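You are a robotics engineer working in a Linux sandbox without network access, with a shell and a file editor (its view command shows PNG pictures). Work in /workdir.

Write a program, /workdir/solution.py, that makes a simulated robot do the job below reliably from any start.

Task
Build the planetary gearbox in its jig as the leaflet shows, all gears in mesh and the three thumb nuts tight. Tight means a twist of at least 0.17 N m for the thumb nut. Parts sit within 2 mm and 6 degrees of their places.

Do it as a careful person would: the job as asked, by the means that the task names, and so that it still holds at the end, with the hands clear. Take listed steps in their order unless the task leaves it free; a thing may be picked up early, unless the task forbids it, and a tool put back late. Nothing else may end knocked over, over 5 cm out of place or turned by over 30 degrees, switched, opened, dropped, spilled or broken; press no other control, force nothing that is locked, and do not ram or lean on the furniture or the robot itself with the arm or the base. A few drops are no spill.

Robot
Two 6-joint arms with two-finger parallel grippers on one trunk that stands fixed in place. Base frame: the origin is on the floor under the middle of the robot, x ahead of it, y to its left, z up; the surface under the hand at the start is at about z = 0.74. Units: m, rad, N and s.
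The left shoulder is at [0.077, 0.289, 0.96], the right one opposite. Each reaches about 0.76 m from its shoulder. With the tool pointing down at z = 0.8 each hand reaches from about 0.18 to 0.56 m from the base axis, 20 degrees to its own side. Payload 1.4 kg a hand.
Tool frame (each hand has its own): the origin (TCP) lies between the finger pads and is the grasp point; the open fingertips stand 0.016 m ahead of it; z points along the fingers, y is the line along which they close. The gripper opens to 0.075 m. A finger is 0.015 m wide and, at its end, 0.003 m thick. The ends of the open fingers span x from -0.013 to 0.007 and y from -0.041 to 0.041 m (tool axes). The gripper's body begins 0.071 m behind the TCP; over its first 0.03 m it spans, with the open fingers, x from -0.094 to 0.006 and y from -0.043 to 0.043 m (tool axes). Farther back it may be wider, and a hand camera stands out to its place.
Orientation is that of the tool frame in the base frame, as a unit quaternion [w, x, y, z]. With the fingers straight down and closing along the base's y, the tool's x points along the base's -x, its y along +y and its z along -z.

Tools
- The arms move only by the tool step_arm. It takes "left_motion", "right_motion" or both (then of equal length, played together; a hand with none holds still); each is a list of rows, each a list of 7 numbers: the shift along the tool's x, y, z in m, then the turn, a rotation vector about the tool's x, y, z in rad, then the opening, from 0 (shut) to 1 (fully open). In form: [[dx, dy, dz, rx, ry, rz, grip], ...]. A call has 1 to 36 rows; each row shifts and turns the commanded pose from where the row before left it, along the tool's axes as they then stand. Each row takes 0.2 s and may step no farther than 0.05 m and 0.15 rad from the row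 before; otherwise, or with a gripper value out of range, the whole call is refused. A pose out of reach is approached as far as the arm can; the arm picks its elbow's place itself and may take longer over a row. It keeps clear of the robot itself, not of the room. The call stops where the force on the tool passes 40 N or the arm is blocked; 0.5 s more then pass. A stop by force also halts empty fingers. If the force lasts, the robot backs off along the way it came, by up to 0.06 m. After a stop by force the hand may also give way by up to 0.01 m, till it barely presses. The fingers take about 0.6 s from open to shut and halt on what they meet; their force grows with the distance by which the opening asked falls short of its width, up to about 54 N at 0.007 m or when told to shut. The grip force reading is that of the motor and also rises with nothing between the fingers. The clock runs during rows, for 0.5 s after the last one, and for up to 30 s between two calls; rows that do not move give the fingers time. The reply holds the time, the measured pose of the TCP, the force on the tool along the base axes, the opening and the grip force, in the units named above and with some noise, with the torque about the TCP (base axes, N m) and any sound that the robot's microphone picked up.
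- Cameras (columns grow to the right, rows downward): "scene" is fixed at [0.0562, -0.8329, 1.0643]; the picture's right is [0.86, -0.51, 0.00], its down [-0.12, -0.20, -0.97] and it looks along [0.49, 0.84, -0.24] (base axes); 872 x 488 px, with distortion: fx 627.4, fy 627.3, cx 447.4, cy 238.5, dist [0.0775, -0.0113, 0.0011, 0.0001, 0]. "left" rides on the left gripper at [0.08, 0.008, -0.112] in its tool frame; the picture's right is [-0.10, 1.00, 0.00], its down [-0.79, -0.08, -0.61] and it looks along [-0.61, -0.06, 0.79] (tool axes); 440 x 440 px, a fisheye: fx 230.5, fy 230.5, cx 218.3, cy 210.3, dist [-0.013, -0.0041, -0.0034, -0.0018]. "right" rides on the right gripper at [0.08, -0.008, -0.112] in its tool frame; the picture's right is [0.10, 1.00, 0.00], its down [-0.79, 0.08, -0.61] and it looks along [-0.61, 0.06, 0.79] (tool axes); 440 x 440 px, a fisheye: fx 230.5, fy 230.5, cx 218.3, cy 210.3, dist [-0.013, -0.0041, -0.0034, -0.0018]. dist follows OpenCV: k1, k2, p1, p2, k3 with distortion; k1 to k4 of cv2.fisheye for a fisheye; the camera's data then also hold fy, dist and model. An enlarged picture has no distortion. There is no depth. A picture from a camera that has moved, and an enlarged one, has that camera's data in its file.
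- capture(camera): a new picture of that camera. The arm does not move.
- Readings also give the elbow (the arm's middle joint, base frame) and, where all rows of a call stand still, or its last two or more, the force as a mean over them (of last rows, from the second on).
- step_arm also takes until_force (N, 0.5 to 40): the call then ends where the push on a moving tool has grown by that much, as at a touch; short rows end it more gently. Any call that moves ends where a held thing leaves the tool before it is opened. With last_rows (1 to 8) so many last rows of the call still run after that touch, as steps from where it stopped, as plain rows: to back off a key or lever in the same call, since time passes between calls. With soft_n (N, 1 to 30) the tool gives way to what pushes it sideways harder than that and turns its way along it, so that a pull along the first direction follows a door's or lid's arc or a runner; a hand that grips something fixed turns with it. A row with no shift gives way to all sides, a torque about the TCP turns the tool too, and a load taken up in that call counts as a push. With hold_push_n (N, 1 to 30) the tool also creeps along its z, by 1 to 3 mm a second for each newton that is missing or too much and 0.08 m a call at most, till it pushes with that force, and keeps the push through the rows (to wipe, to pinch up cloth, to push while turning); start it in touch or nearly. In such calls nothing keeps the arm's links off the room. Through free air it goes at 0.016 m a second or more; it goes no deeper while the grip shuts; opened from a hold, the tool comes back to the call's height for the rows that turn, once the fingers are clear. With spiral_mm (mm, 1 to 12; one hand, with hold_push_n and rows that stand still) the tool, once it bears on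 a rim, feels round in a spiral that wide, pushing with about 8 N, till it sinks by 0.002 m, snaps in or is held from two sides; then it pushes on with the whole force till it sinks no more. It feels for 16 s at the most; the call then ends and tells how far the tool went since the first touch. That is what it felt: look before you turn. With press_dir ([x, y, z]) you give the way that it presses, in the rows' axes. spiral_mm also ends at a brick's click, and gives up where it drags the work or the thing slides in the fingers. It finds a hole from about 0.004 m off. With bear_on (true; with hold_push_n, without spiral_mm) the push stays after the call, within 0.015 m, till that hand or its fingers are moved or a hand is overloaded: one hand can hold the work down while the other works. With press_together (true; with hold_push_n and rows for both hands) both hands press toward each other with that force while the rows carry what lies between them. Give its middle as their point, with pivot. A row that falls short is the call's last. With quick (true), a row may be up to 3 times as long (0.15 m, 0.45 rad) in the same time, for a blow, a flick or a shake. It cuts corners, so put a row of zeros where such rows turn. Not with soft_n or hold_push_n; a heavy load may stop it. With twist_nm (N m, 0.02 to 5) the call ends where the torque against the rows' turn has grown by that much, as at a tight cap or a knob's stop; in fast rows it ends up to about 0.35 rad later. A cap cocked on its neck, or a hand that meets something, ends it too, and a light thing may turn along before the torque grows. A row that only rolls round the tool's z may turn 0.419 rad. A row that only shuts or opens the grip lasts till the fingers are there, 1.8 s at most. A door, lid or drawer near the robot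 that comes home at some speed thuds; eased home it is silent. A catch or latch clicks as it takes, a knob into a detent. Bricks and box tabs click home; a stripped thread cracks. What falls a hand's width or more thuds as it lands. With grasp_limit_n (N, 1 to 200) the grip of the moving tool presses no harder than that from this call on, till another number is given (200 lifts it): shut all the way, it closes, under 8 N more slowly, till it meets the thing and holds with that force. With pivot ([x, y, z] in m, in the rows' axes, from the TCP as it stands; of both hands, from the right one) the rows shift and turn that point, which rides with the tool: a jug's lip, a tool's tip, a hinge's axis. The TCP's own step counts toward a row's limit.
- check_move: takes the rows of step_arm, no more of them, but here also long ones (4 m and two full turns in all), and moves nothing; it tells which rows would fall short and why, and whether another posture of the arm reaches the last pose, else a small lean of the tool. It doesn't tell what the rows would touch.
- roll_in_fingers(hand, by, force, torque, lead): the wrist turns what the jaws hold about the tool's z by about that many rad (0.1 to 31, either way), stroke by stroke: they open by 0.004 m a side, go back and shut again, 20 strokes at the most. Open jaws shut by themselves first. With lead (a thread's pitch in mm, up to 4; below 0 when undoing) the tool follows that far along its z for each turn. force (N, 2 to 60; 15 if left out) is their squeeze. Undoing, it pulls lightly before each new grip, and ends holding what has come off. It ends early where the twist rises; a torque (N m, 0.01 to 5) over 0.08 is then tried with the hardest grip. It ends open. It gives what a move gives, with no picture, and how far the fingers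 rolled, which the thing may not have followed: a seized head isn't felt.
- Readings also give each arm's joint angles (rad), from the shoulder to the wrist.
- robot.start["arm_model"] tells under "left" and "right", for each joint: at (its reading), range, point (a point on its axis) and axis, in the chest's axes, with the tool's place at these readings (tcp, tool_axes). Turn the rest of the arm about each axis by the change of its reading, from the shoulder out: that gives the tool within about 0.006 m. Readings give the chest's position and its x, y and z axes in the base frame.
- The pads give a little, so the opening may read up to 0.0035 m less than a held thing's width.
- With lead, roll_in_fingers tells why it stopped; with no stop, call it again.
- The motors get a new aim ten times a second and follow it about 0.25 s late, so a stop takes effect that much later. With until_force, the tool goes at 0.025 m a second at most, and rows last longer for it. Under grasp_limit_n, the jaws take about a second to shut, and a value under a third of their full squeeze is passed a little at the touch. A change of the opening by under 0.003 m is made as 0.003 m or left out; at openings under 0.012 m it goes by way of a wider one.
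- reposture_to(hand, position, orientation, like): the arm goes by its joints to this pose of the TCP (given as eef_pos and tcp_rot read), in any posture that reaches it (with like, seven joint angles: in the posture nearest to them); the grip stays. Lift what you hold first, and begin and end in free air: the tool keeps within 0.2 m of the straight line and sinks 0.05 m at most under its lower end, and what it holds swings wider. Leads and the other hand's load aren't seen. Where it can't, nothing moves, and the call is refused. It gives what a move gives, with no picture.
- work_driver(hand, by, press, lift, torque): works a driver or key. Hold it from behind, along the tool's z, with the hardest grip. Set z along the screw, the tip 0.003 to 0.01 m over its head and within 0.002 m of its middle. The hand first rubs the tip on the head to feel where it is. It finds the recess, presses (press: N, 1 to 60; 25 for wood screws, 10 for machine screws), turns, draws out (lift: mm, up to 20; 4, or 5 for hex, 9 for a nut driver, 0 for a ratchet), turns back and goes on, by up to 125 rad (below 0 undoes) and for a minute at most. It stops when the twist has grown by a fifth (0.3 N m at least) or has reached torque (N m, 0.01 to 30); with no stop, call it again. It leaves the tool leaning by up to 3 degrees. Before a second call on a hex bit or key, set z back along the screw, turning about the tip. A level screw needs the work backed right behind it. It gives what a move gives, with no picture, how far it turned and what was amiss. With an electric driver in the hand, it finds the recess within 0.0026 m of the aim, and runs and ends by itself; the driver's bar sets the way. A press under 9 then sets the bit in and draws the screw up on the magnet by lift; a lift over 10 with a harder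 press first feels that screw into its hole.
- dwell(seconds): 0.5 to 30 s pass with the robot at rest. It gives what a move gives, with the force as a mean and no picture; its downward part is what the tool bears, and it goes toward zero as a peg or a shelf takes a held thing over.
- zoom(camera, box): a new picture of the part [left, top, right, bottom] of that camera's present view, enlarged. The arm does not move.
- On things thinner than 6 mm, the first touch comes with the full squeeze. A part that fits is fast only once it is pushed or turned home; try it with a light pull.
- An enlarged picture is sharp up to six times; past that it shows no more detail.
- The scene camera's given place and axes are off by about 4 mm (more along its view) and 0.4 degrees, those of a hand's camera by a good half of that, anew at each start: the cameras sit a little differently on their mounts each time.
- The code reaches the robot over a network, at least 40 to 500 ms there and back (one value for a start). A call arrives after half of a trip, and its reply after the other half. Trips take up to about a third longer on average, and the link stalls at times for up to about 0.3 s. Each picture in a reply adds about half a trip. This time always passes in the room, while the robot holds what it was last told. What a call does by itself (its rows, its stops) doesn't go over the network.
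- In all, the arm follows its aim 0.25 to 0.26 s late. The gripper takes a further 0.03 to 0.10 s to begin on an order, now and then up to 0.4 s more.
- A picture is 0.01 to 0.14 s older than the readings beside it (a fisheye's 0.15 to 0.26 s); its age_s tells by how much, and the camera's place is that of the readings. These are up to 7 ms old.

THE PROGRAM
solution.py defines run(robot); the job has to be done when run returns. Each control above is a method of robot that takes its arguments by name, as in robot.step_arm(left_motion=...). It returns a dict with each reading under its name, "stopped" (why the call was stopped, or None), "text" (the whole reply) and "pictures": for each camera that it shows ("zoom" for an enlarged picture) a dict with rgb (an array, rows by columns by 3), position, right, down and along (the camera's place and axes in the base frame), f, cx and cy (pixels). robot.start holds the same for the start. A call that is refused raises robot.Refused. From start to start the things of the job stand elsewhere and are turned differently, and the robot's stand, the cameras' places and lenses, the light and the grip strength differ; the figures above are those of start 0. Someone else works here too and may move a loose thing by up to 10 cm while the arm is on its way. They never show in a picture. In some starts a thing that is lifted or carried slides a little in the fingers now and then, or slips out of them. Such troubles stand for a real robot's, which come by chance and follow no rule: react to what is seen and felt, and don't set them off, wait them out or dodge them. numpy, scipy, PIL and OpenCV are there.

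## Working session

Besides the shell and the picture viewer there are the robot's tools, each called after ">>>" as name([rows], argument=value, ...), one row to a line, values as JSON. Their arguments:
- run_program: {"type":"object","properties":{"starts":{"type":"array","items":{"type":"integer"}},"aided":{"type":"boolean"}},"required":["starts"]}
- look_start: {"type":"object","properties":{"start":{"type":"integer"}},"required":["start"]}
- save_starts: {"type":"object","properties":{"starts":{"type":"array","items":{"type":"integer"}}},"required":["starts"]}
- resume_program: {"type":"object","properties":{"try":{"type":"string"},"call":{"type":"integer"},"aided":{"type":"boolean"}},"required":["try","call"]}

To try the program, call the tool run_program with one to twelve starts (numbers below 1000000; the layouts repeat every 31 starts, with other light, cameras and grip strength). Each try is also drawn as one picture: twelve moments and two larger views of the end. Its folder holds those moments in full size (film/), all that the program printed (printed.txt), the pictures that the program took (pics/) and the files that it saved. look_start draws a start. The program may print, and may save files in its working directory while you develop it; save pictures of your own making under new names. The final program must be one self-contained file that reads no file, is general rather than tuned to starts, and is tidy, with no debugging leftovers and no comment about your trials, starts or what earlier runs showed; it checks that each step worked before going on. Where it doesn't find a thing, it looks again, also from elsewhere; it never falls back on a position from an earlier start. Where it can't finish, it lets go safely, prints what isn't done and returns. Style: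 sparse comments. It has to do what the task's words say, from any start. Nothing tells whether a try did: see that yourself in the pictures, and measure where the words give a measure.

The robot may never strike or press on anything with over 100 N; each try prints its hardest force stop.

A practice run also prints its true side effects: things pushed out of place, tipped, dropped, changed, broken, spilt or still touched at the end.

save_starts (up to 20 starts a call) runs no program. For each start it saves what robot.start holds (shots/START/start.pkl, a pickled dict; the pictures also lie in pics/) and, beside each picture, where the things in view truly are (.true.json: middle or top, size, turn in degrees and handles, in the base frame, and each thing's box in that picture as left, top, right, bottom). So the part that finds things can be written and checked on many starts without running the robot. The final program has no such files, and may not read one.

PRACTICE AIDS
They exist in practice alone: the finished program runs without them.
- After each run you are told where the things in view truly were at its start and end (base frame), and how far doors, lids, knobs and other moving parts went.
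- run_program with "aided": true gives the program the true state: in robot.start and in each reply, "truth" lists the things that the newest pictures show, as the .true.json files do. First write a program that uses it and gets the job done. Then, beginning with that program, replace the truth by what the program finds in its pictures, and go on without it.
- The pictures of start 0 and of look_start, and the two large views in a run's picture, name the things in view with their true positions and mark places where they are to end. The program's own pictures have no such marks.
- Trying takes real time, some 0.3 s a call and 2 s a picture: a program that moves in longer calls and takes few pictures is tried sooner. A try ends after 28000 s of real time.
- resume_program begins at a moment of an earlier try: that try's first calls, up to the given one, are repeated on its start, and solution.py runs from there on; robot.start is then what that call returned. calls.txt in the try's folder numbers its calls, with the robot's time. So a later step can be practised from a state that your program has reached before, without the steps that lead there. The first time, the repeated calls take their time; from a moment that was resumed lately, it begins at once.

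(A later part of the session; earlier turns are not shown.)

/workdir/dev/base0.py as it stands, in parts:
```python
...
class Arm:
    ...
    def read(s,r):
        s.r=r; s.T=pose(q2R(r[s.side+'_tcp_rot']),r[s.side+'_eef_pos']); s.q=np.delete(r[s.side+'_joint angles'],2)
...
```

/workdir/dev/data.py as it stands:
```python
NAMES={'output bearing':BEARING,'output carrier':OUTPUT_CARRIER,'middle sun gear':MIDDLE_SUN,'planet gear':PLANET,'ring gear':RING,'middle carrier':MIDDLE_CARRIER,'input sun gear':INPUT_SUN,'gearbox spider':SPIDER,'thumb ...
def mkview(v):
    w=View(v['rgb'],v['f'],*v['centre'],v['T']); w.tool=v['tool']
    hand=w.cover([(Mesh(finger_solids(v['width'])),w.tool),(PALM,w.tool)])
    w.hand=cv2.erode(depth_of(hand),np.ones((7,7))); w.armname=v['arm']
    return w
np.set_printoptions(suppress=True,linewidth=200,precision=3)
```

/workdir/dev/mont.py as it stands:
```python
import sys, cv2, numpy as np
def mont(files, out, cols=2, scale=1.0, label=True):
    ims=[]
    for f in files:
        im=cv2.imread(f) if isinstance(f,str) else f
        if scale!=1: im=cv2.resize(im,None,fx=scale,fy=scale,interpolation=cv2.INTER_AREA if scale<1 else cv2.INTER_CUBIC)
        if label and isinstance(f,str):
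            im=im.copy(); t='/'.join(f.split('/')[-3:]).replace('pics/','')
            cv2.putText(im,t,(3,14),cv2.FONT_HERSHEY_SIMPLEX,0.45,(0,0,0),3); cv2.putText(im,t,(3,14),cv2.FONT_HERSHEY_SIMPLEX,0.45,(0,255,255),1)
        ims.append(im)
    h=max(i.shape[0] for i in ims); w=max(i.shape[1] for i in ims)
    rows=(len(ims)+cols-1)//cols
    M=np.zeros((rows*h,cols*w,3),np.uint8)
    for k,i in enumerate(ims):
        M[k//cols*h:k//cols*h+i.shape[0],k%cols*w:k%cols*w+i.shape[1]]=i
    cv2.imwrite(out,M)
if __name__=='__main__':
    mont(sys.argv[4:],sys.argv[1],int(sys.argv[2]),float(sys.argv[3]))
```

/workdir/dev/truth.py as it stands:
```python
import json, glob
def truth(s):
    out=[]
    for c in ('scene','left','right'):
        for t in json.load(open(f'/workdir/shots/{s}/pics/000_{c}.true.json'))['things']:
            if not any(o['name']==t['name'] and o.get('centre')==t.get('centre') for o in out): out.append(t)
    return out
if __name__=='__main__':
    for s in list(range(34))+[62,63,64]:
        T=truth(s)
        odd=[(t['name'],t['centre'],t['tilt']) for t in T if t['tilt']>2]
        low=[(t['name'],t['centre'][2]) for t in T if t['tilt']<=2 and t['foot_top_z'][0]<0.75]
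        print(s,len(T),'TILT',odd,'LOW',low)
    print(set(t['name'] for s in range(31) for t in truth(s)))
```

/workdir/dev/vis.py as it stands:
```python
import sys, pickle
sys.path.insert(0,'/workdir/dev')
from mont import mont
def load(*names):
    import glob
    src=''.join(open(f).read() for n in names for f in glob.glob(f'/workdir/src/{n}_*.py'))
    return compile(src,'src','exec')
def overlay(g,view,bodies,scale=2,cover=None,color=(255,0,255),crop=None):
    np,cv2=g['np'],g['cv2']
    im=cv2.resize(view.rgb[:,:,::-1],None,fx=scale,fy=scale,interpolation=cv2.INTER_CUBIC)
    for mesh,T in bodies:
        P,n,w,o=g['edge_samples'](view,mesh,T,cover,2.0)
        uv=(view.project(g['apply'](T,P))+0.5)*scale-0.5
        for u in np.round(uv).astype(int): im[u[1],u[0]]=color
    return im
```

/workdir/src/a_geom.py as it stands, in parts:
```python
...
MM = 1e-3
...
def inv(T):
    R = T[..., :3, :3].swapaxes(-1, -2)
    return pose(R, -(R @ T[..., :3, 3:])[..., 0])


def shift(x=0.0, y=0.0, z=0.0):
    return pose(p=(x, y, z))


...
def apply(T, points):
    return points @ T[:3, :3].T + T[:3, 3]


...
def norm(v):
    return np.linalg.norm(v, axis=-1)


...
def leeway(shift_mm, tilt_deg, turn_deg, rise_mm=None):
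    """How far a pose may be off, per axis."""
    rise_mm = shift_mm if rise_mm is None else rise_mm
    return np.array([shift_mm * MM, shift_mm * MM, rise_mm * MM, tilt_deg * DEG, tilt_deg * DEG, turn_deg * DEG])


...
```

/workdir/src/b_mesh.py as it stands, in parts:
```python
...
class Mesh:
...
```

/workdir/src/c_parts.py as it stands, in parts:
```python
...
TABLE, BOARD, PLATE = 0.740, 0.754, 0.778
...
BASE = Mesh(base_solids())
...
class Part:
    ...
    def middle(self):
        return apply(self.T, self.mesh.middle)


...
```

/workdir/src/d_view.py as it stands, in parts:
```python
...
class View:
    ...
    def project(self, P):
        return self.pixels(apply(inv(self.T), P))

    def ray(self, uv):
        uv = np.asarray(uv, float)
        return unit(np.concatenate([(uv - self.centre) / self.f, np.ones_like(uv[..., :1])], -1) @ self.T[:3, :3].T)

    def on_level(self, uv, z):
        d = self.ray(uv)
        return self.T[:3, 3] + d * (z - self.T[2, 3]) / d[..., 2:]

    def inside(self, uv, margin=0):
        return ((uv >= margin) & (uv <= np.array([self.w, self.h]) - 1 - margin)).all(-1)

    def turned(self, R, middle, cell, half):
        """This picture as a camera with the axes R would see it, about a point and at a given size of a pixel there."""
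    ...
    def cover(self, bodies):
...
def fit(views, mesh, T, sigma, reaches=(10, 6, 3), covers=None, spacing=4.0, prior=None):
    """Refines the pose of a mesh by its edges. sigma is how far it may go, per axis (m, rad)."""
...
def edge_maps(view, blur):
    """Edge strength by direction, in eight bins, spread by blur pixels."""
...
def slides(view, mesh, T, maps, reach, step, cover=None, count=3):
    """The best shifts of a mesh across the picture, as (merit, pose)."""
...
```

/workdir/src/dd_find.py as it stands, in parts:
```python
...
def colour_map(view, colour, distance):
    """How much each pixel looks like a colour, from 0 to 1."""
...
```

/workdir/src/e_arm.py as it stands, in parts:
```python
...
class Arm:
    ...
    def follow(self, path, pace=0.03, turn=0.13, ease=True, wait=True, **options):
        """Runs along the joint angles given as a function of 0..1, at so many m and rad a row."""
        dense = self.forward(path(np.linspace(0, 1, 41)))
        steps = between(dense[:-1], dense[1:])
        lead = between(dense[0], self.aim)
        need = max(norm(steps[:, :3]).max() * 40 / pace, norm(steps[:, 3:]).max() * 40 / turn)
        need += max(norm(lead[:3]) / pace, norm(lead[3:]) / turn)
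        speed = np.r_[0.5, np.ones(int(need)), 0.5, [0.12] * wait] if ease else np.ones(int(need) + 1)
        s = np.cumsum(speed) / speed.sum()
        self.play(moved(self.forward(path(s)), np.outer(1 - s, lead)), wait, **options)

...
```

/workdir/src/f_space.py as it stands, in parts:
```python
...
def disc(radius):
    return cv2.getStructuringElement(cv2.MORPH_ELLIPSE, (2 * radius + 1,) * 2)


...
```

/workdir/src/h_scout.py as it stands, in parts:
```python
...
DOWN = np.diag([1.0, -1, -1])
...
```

```bash
cd /workdir && sed -i 's/0.5, \[0.12\] \* wait\]/0.5, [0.15, 0] * wait]/' src/e_arm.py && cat dev/t24.py dev/t25.py; python - <<'E'
import pickle
D=pickle.load(open('/workdir/runs/010_start2/log.pkl','rb')); print({k:(len(v) if hasattr(v,'__len__') else v) for k,v in D.items()})
for k,v in D.items():
    if isinstance(v,list) and isinstance(v[0],dict): print(k,v[0].keys())
E
grep -c "thumb nut no" runs/012_start*/trace.txt; grep "no edge" runs/012_start24/trace.txt | cut -c1-150 | head -40
```

```text
from vis import *
exec(load('a','b','c','d','dd')); exec(open('dev/data.py').read())
res={**pickle.load(open('dev/poses_2.pkl','rb')),**pickle.load(open('dev/poses_3.pkl','rb'))}
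ims=[]
for s in ('2','8','9','28','3','21','24','29'):
    D=pickle.load(open(f'runs/010_start{s}/log.pkl','rb'))
    for i,c in enumerate(D['close']):
        kind=NAMES[c['t']['name']]
        if kind.name!=sys.argv[1]: continue
        for j,v in enumerate(c['views']):
            T,sc,err=res[s,i,j]; w=mkview(v)
            f=fit([w],kind.mesh,T,leeway(5,5,5),(6,4,3),[w.hand]); T=f.T
            m=apply(T,kind.mesh.middle); u=w.project(m); r=int(kind.mesh.radius*1.15*w.f/apply(inv(w.T),m)[2]); k=4
            x0,y0=np.maximum((u-r).astype(int),0)
            for b in ([],[(kind.mesh,T)]):
                im=overlay(globals(),w,b,k) ; 
                if b:
                    mk=((im==(255,0,255)).all(2)).astype(np.uint8); im[cv2.dilate(mk,np.ones((2,2)))>0]=(255,0,255)
                ims.append(cv2.resize(im[y0*k:(y0+2*r)*k,x0*k:(x0+2*r)*k],(330,330),interpolation=cv2.INTER_AREA))
mont(ims[:24],'dev/a.png',6,1)
from vis import *
exec(load('a','b','c','d','dd')); exec(open('dev/data.py').read())
from truth import truth
ims=[]
for s in sys.argv[1:]:
    D=pickle.load(open(f'runs/010_start{s}/log.pkl','rb'))
    sc=0.0014
    u,v=np.meshgrid(np.arange(0.3,-0.36,-sc),np.arange(0.66,-0.66,-sc),indexing='ij')
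    P=apply(D['jig'],np.stack([u,v,0*u+BOARD-PLATE],-1))
    out=np.zeros(u.shape+(3,),np.uint8); best=np.full(u.shape,9.0)
    for t,V in enumerate(D['views']):
        w=mkview(V); uv=w.project(P).astype(np.float32); ok=w.inside(uv)
        d=np.where(ok,norm(uv-220)/220,9)
        im=cv2.remap(w.rgb,uv,None,cv2.INTER_LINEAR); m=d<best; out[m]=im[m]; best[m]=d[m]
    out=out[:,:,::-1].copy()
    for a in np.arange(-0.3,0.31,0.1): out[min(int((0.3-a)/sc),out.shape[0]-1),::6]=(255,0,0)
    for a in np.arange(-0.6,0.61,0.1): out[::6,int((0.66-a)/sc)]=(255,0,0)
    ims.append(out)
mont(ims,'dev/a.png',2,1)
R=[]
for s in range(31):
    T=truth(s); mc=[t['centre'] for t in T if t['name']=='middle carrier'][0]
    R+=[np.array(t['centre'][:2])-[mc[0]+0.01,mc[1]+0.1975] for t in T]
R=np.array(R); print(np.percentile(R,[0,1,5,95,99,100],axis=0).T)
{'views': 10, 'jig': 4, 'close': 16, 'things': 16, 'off': 3, 'sight': 2}
views dict_keys(['rgb', 'f', 'centre', 'T', 'h', 'w', 'tool', 'joints', 'slip', 'arm', 'width'])
close dict_keys(['t', 'views'])
things dict_keys(['name', 'centre', 'size', 'yaw', 'tilt', 'foot_top_z'])
runs/012_start19/trace.txt:16
runs/012_start24/trace.txt:18
[  81.6 #47] identify v5 middle carrier no edge 0.10 col 0.47 merit 0.22 tilt 47 [-238.5 -208.3 -8.8] low 745.6
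[  81.6 #48] identify v6 middle carrier no edge 0.21 col 0.23 merit 0.27 tilt 85 [-238.2 -259.3 -10.0] low 744.9
[  81.6 #51] identify v9 thumb nut no edge 0.29 col 0.55 merit 0.43 tilt 73 [-228.8 -229.5 -17.0] low 748.2
[  81.6 #53] identify v11 thumb nut no edge 0.32 col 0.09 merit 0.35 tilt 80 [-97.8 -361.4 -16.4] low 748.9
[  81.6 #54] identify v12 thumb nut no edge 0.30 col 0.05 merit 0.31 tilt 86 [-142.2 -272.5 -15.9] low 749.6
[ 100.3 #57] identify v13 thumb nut no edge 0.20 col 0.02 merit 0.20 tilt 66 [39.1 -499.9 -11.5] low 753.9
[ 100.3 #58] identify v14 thumb nut no edge 0.32 col 0.63 merit 0.48 tilt 50 [67.9 -162.5 -13.6] low 753.0
[ 100.3 #59] identify v15 thumb nut no edge 0.37 col 0.38 merit 0.46 tilt 134 [111.3 -501.3 -13.5] low 751.1
[ 100.3 #60] identify v16 thumb nut no edge 0.44 col 0.34 merit 0.53 tilt 133 [105.9 -496.7 -6.6] low 757.9
[ 100.3 #61] identify v17 thumb nut no edge 0.45 col -0.03 merit 0.44 tilt 86 [-17.8 -352.0 -19.1] low 746.4
[ 100.3 #62] identify v18 thumb nut no edge 0.49 col -0.02 merit 0.48 tilt 86 [-47.0 -352.0 -18.9] low 746.5
[ 100.3 #63] identify v19 thumb nut no edge 0.38 col 0.15 merit 0.42 tilt 100 [-54.5 -362.0 -17.4] low 747.3
[ 100.3 #64] identify v20 thumb nut no edge 0.48 col -0.15 merit 0.44 tilt 95 [14.9 -362.8 -18.6] low 746.6
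[ 112.1 #68] identify v22 thumb nut no edge 0.39 col 0.58 merit 0.54 tilt 60 [68.0 -156.6 -15.6] low 750.0
[ 112.1 #69] identify v23 thumb nut no edge 0.42 col 0.32 merit 0.50 tilt 127 [104.9 -151.7 -16.6] low 747.7
[ 112.1 #70] identify v24 thumb nut no edge 0.29 col 0.37 merit 0.38 tilt 62 [23.6 -64.6 -14.1] low 751.4
[ 112.1 #71] identify v25 thumb nut no edge 0.32 col 0.04 merit 0.33 tilt 122 [67.5 -281.5 -23.5] low 740.5
[ 120.9 #74] identify v26 ring no edge 0.39 col 0.01 merit 0.39 tilt 79 [-142.2 -118.6 -34.9] low 687.0
[ 120.9 #77] identify v29 thumb nut no edge 0.32 col 0.37 merit 0.42 tilt 102 [-143.8 -183.2 -16.6] low 748.2
[ 120.9 #78] identify v30 thumb nut no edge 0.28 col 0.35 merit 0.37 tilt 103 [-143.7 -249.5 -15.0] low 749.5
[ 120.9 #79] identify v31 thumb nut no edge 0.36 col 0.29 merit 0.44 tilt 102 [-143.7 -196.4 -17.6] low 747.2
[ 131.7 #85] identify v35 planet no edge 0.42 col 0.55 merit 0.56 tilt 90 [-148.9 229.2 -20.0] low 744.7
[ 131.7 #87] identify v37 planet no edge 0.40 col 0.63 merit 0.56 tilt 90 [-150.0 225.4 -15.5] low 749.2
[ 139.5 #90] identify v38 ring no edge 0.30 col 0.79 merit 0.50 tilt 11 [134.5 275.0 -6.5] low 750.2
```

```bash
cd /workdir && cat > dev/t29.py <<'E'
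from vis import *
exec(load('a','b','c','d','dd','e','f','g','h')); exec(open('dev/data.py').read())
ims=[]
for s in sys.argv[1:]:
    D=pickle.load(open(f'runs/010_start{s}/log.pkl','rb')); jig=D['jig']
    for V in D['views']:
        w=mkview(V); middle=w.on_level([220,220],BOARD+0.006)
        top=w.turned(DOWN,middle,MM,165); distance=top.T[2,3]-middle[2]
        spots=top.on_level(np.dstack(np.meshgrid(np.arange(top.w),np.arange(top.h))),middle[2])
        u,v,_=np.moveaxis(apply(inv(jig),spots),-1,0)
        free=(top.hand>distance)&(u>-0.222)&(u<0.165)&(abs(v)<0.52)
        free[cv2.dilate((top.cover([(BASE,jig)])>0).astype(np.uint8),disc(2))>0]=False
        c=colour_map(top,'black',distance).copy()
        c=cv2.morphologyEx(cv2.morphologyEx(c,cv2.MORPH_CLOSE,disc(5)),cv2.MORPH_OPEN,disc(7))*free
        for k in range(8):
            am=cv2.blur(c,(15,15)); i,j=np.unravel_index(am.argmax(),am.shape)
            if am.max()<0.2: break
            c[norm(spots-spots[i,j])<0.02]=0
            im=cv2.getRectSubPix(top.rgb[:,:,::-1].copy(),(50,50),(float(j),float(i))); im=cv2.resize(im,(100,100),interpolation=cv2.INTER_CUBIC)
            cv2.putText(im,'%s %.2f'%(s,am.max()),(1,10),0,0.38,(255,255,0),1); cv2.putText(im,'%d %d'%(u[i,j]*1e3,v[i,j]*1e3),(1,97),0,0.38,(0,255,255),1); ims.append(im)
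mont(ims,'dev/a.png',16,1)
E
python dev/t29.py 2 3 8 9 21 24 28 29
```

```text
(no output)
```

View /workdir/dev/a.png

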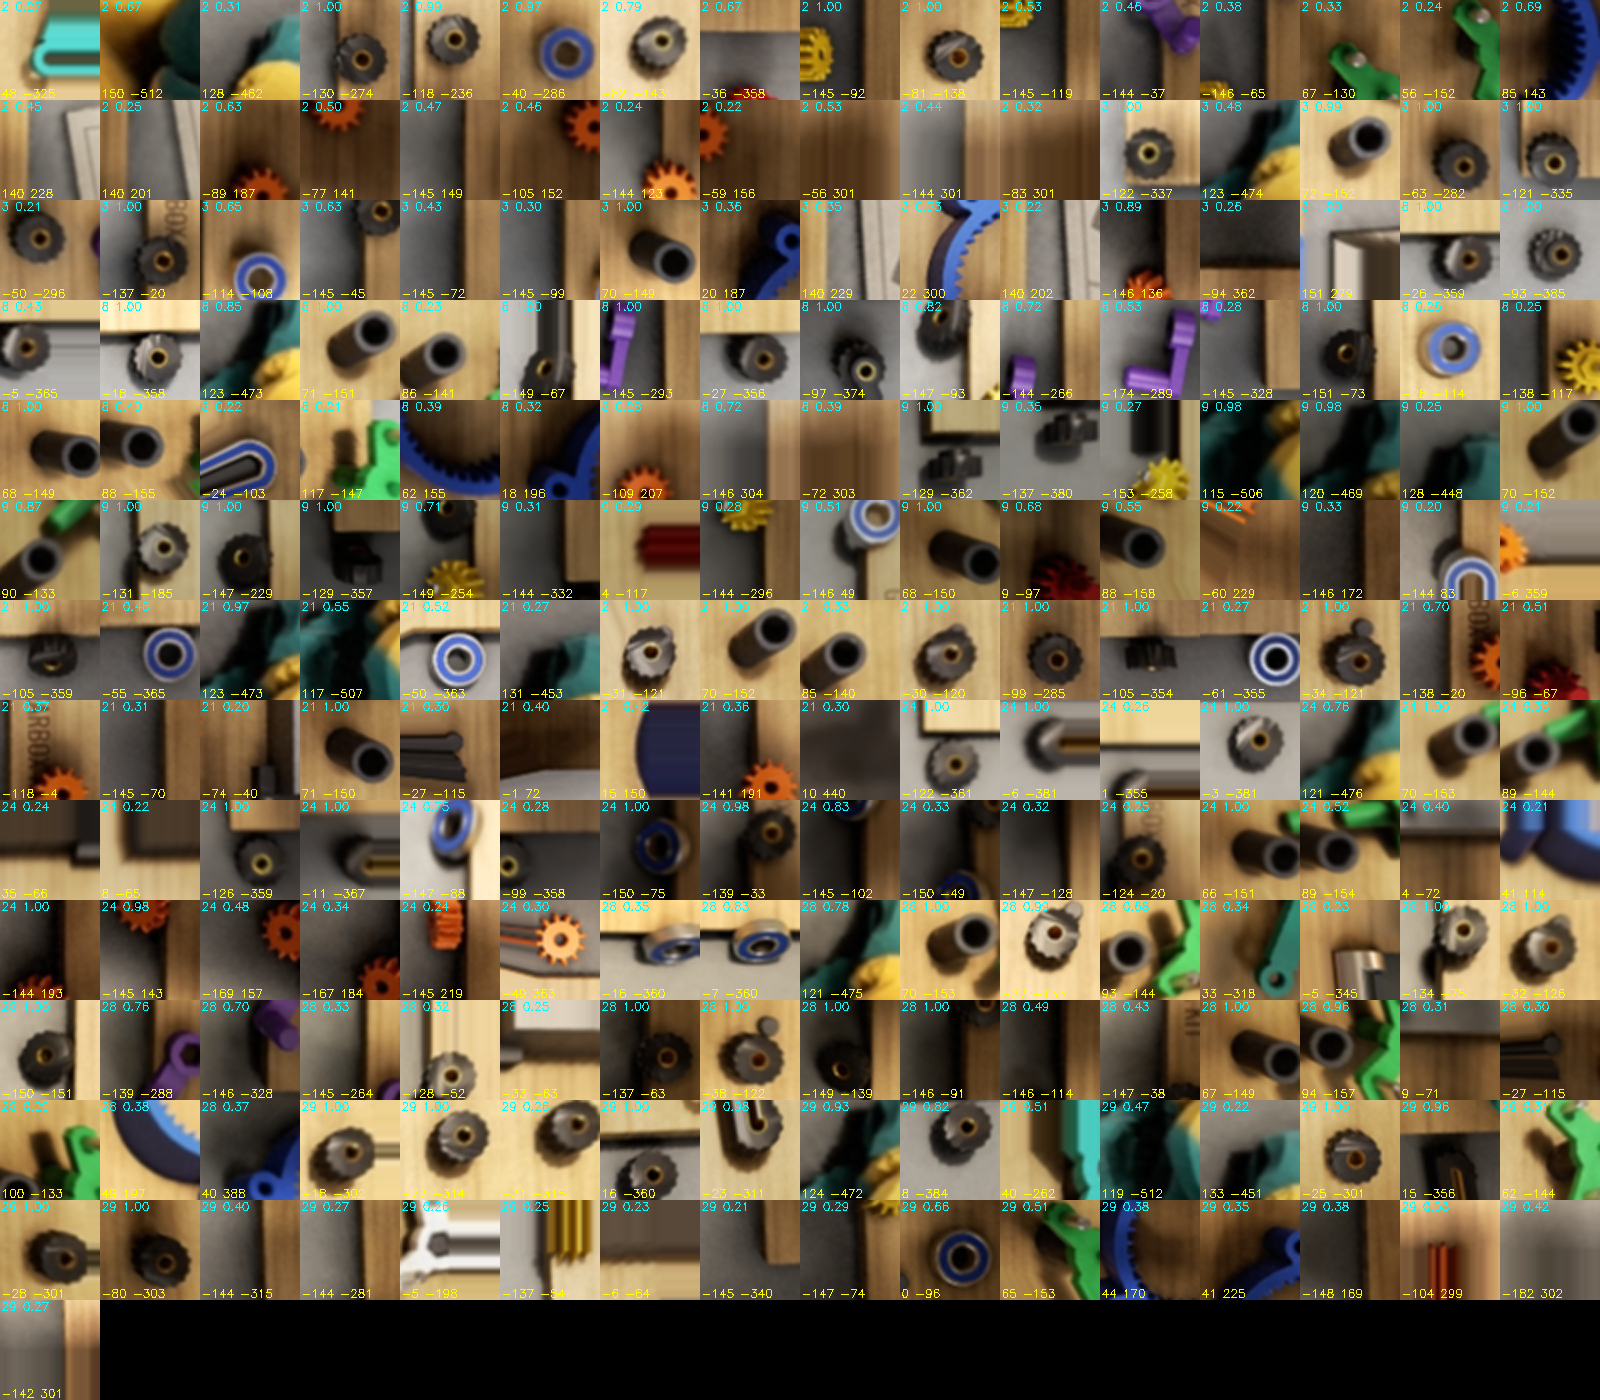

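```bash
cd /workdir && cat > dev/t30.py <<'E'
from vis import *
exec(load('a','b','c','d','dd','e','f','g','h')); exec(open('dev/data.py').read())
ims=[]
for H in (16,20,24):
  tube=Mesh([turned([(6.3,0),(9.5,0),(9.5,H),(6.3,H)])]); R=[]
  for s in ('3','8','9','21','24','28'):
    D=pickle.load(open(f'runs/010_start{s}/log.pkl','rb')); jig=D['jig']; T=jig@shift(0.073,-0.155,-0.024)
    for V in D['views']:
        w=mkview(V)
        if not w.inside(w.project(T[:3,3]),40): continue
        c=slides(w,tube,T,edge_maps(w,1.5),12,1)
        if not c: continue
        f=max((fit([w],tube,S,leeway(4,0.1,0.1,0.5),(4,3,2)) for _,S in c),key=lambda f:f.score)
        p=(inv(jig)@f.T)[:3,3]; d=w.ray(w.project(f.T[:3,3])); p=p+d*(-0.024-p[2])/d[2]
        R.append(np.r_[p*1e3,f.score])
        if H==20:
            im=overlay(globals(),w,[(tube,f.T)],4); u=(w.project(f.T[:3,3])*4).astype(int); ims.append(cv2.getRectSubPix(im,(260,260),(float(u[0]),float(u[1]))))
  R=np.array(R); print(H,np.median(R,0),R.std(0))
mont(ims[:12],'dev/a.png',6,1)
E
python dev/t30.py
```

```text
16 [  76.343 -148.475  -24.       0.649] [0.632 1.606 0.    0.059]
20 [  73.532 -149.578  -24.       0.724] [0.897 0.66  0.    0.063]
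24 [  71.406 -150.599  -24.       0.68 ] [0.841 0.657 0.    0.069]
```

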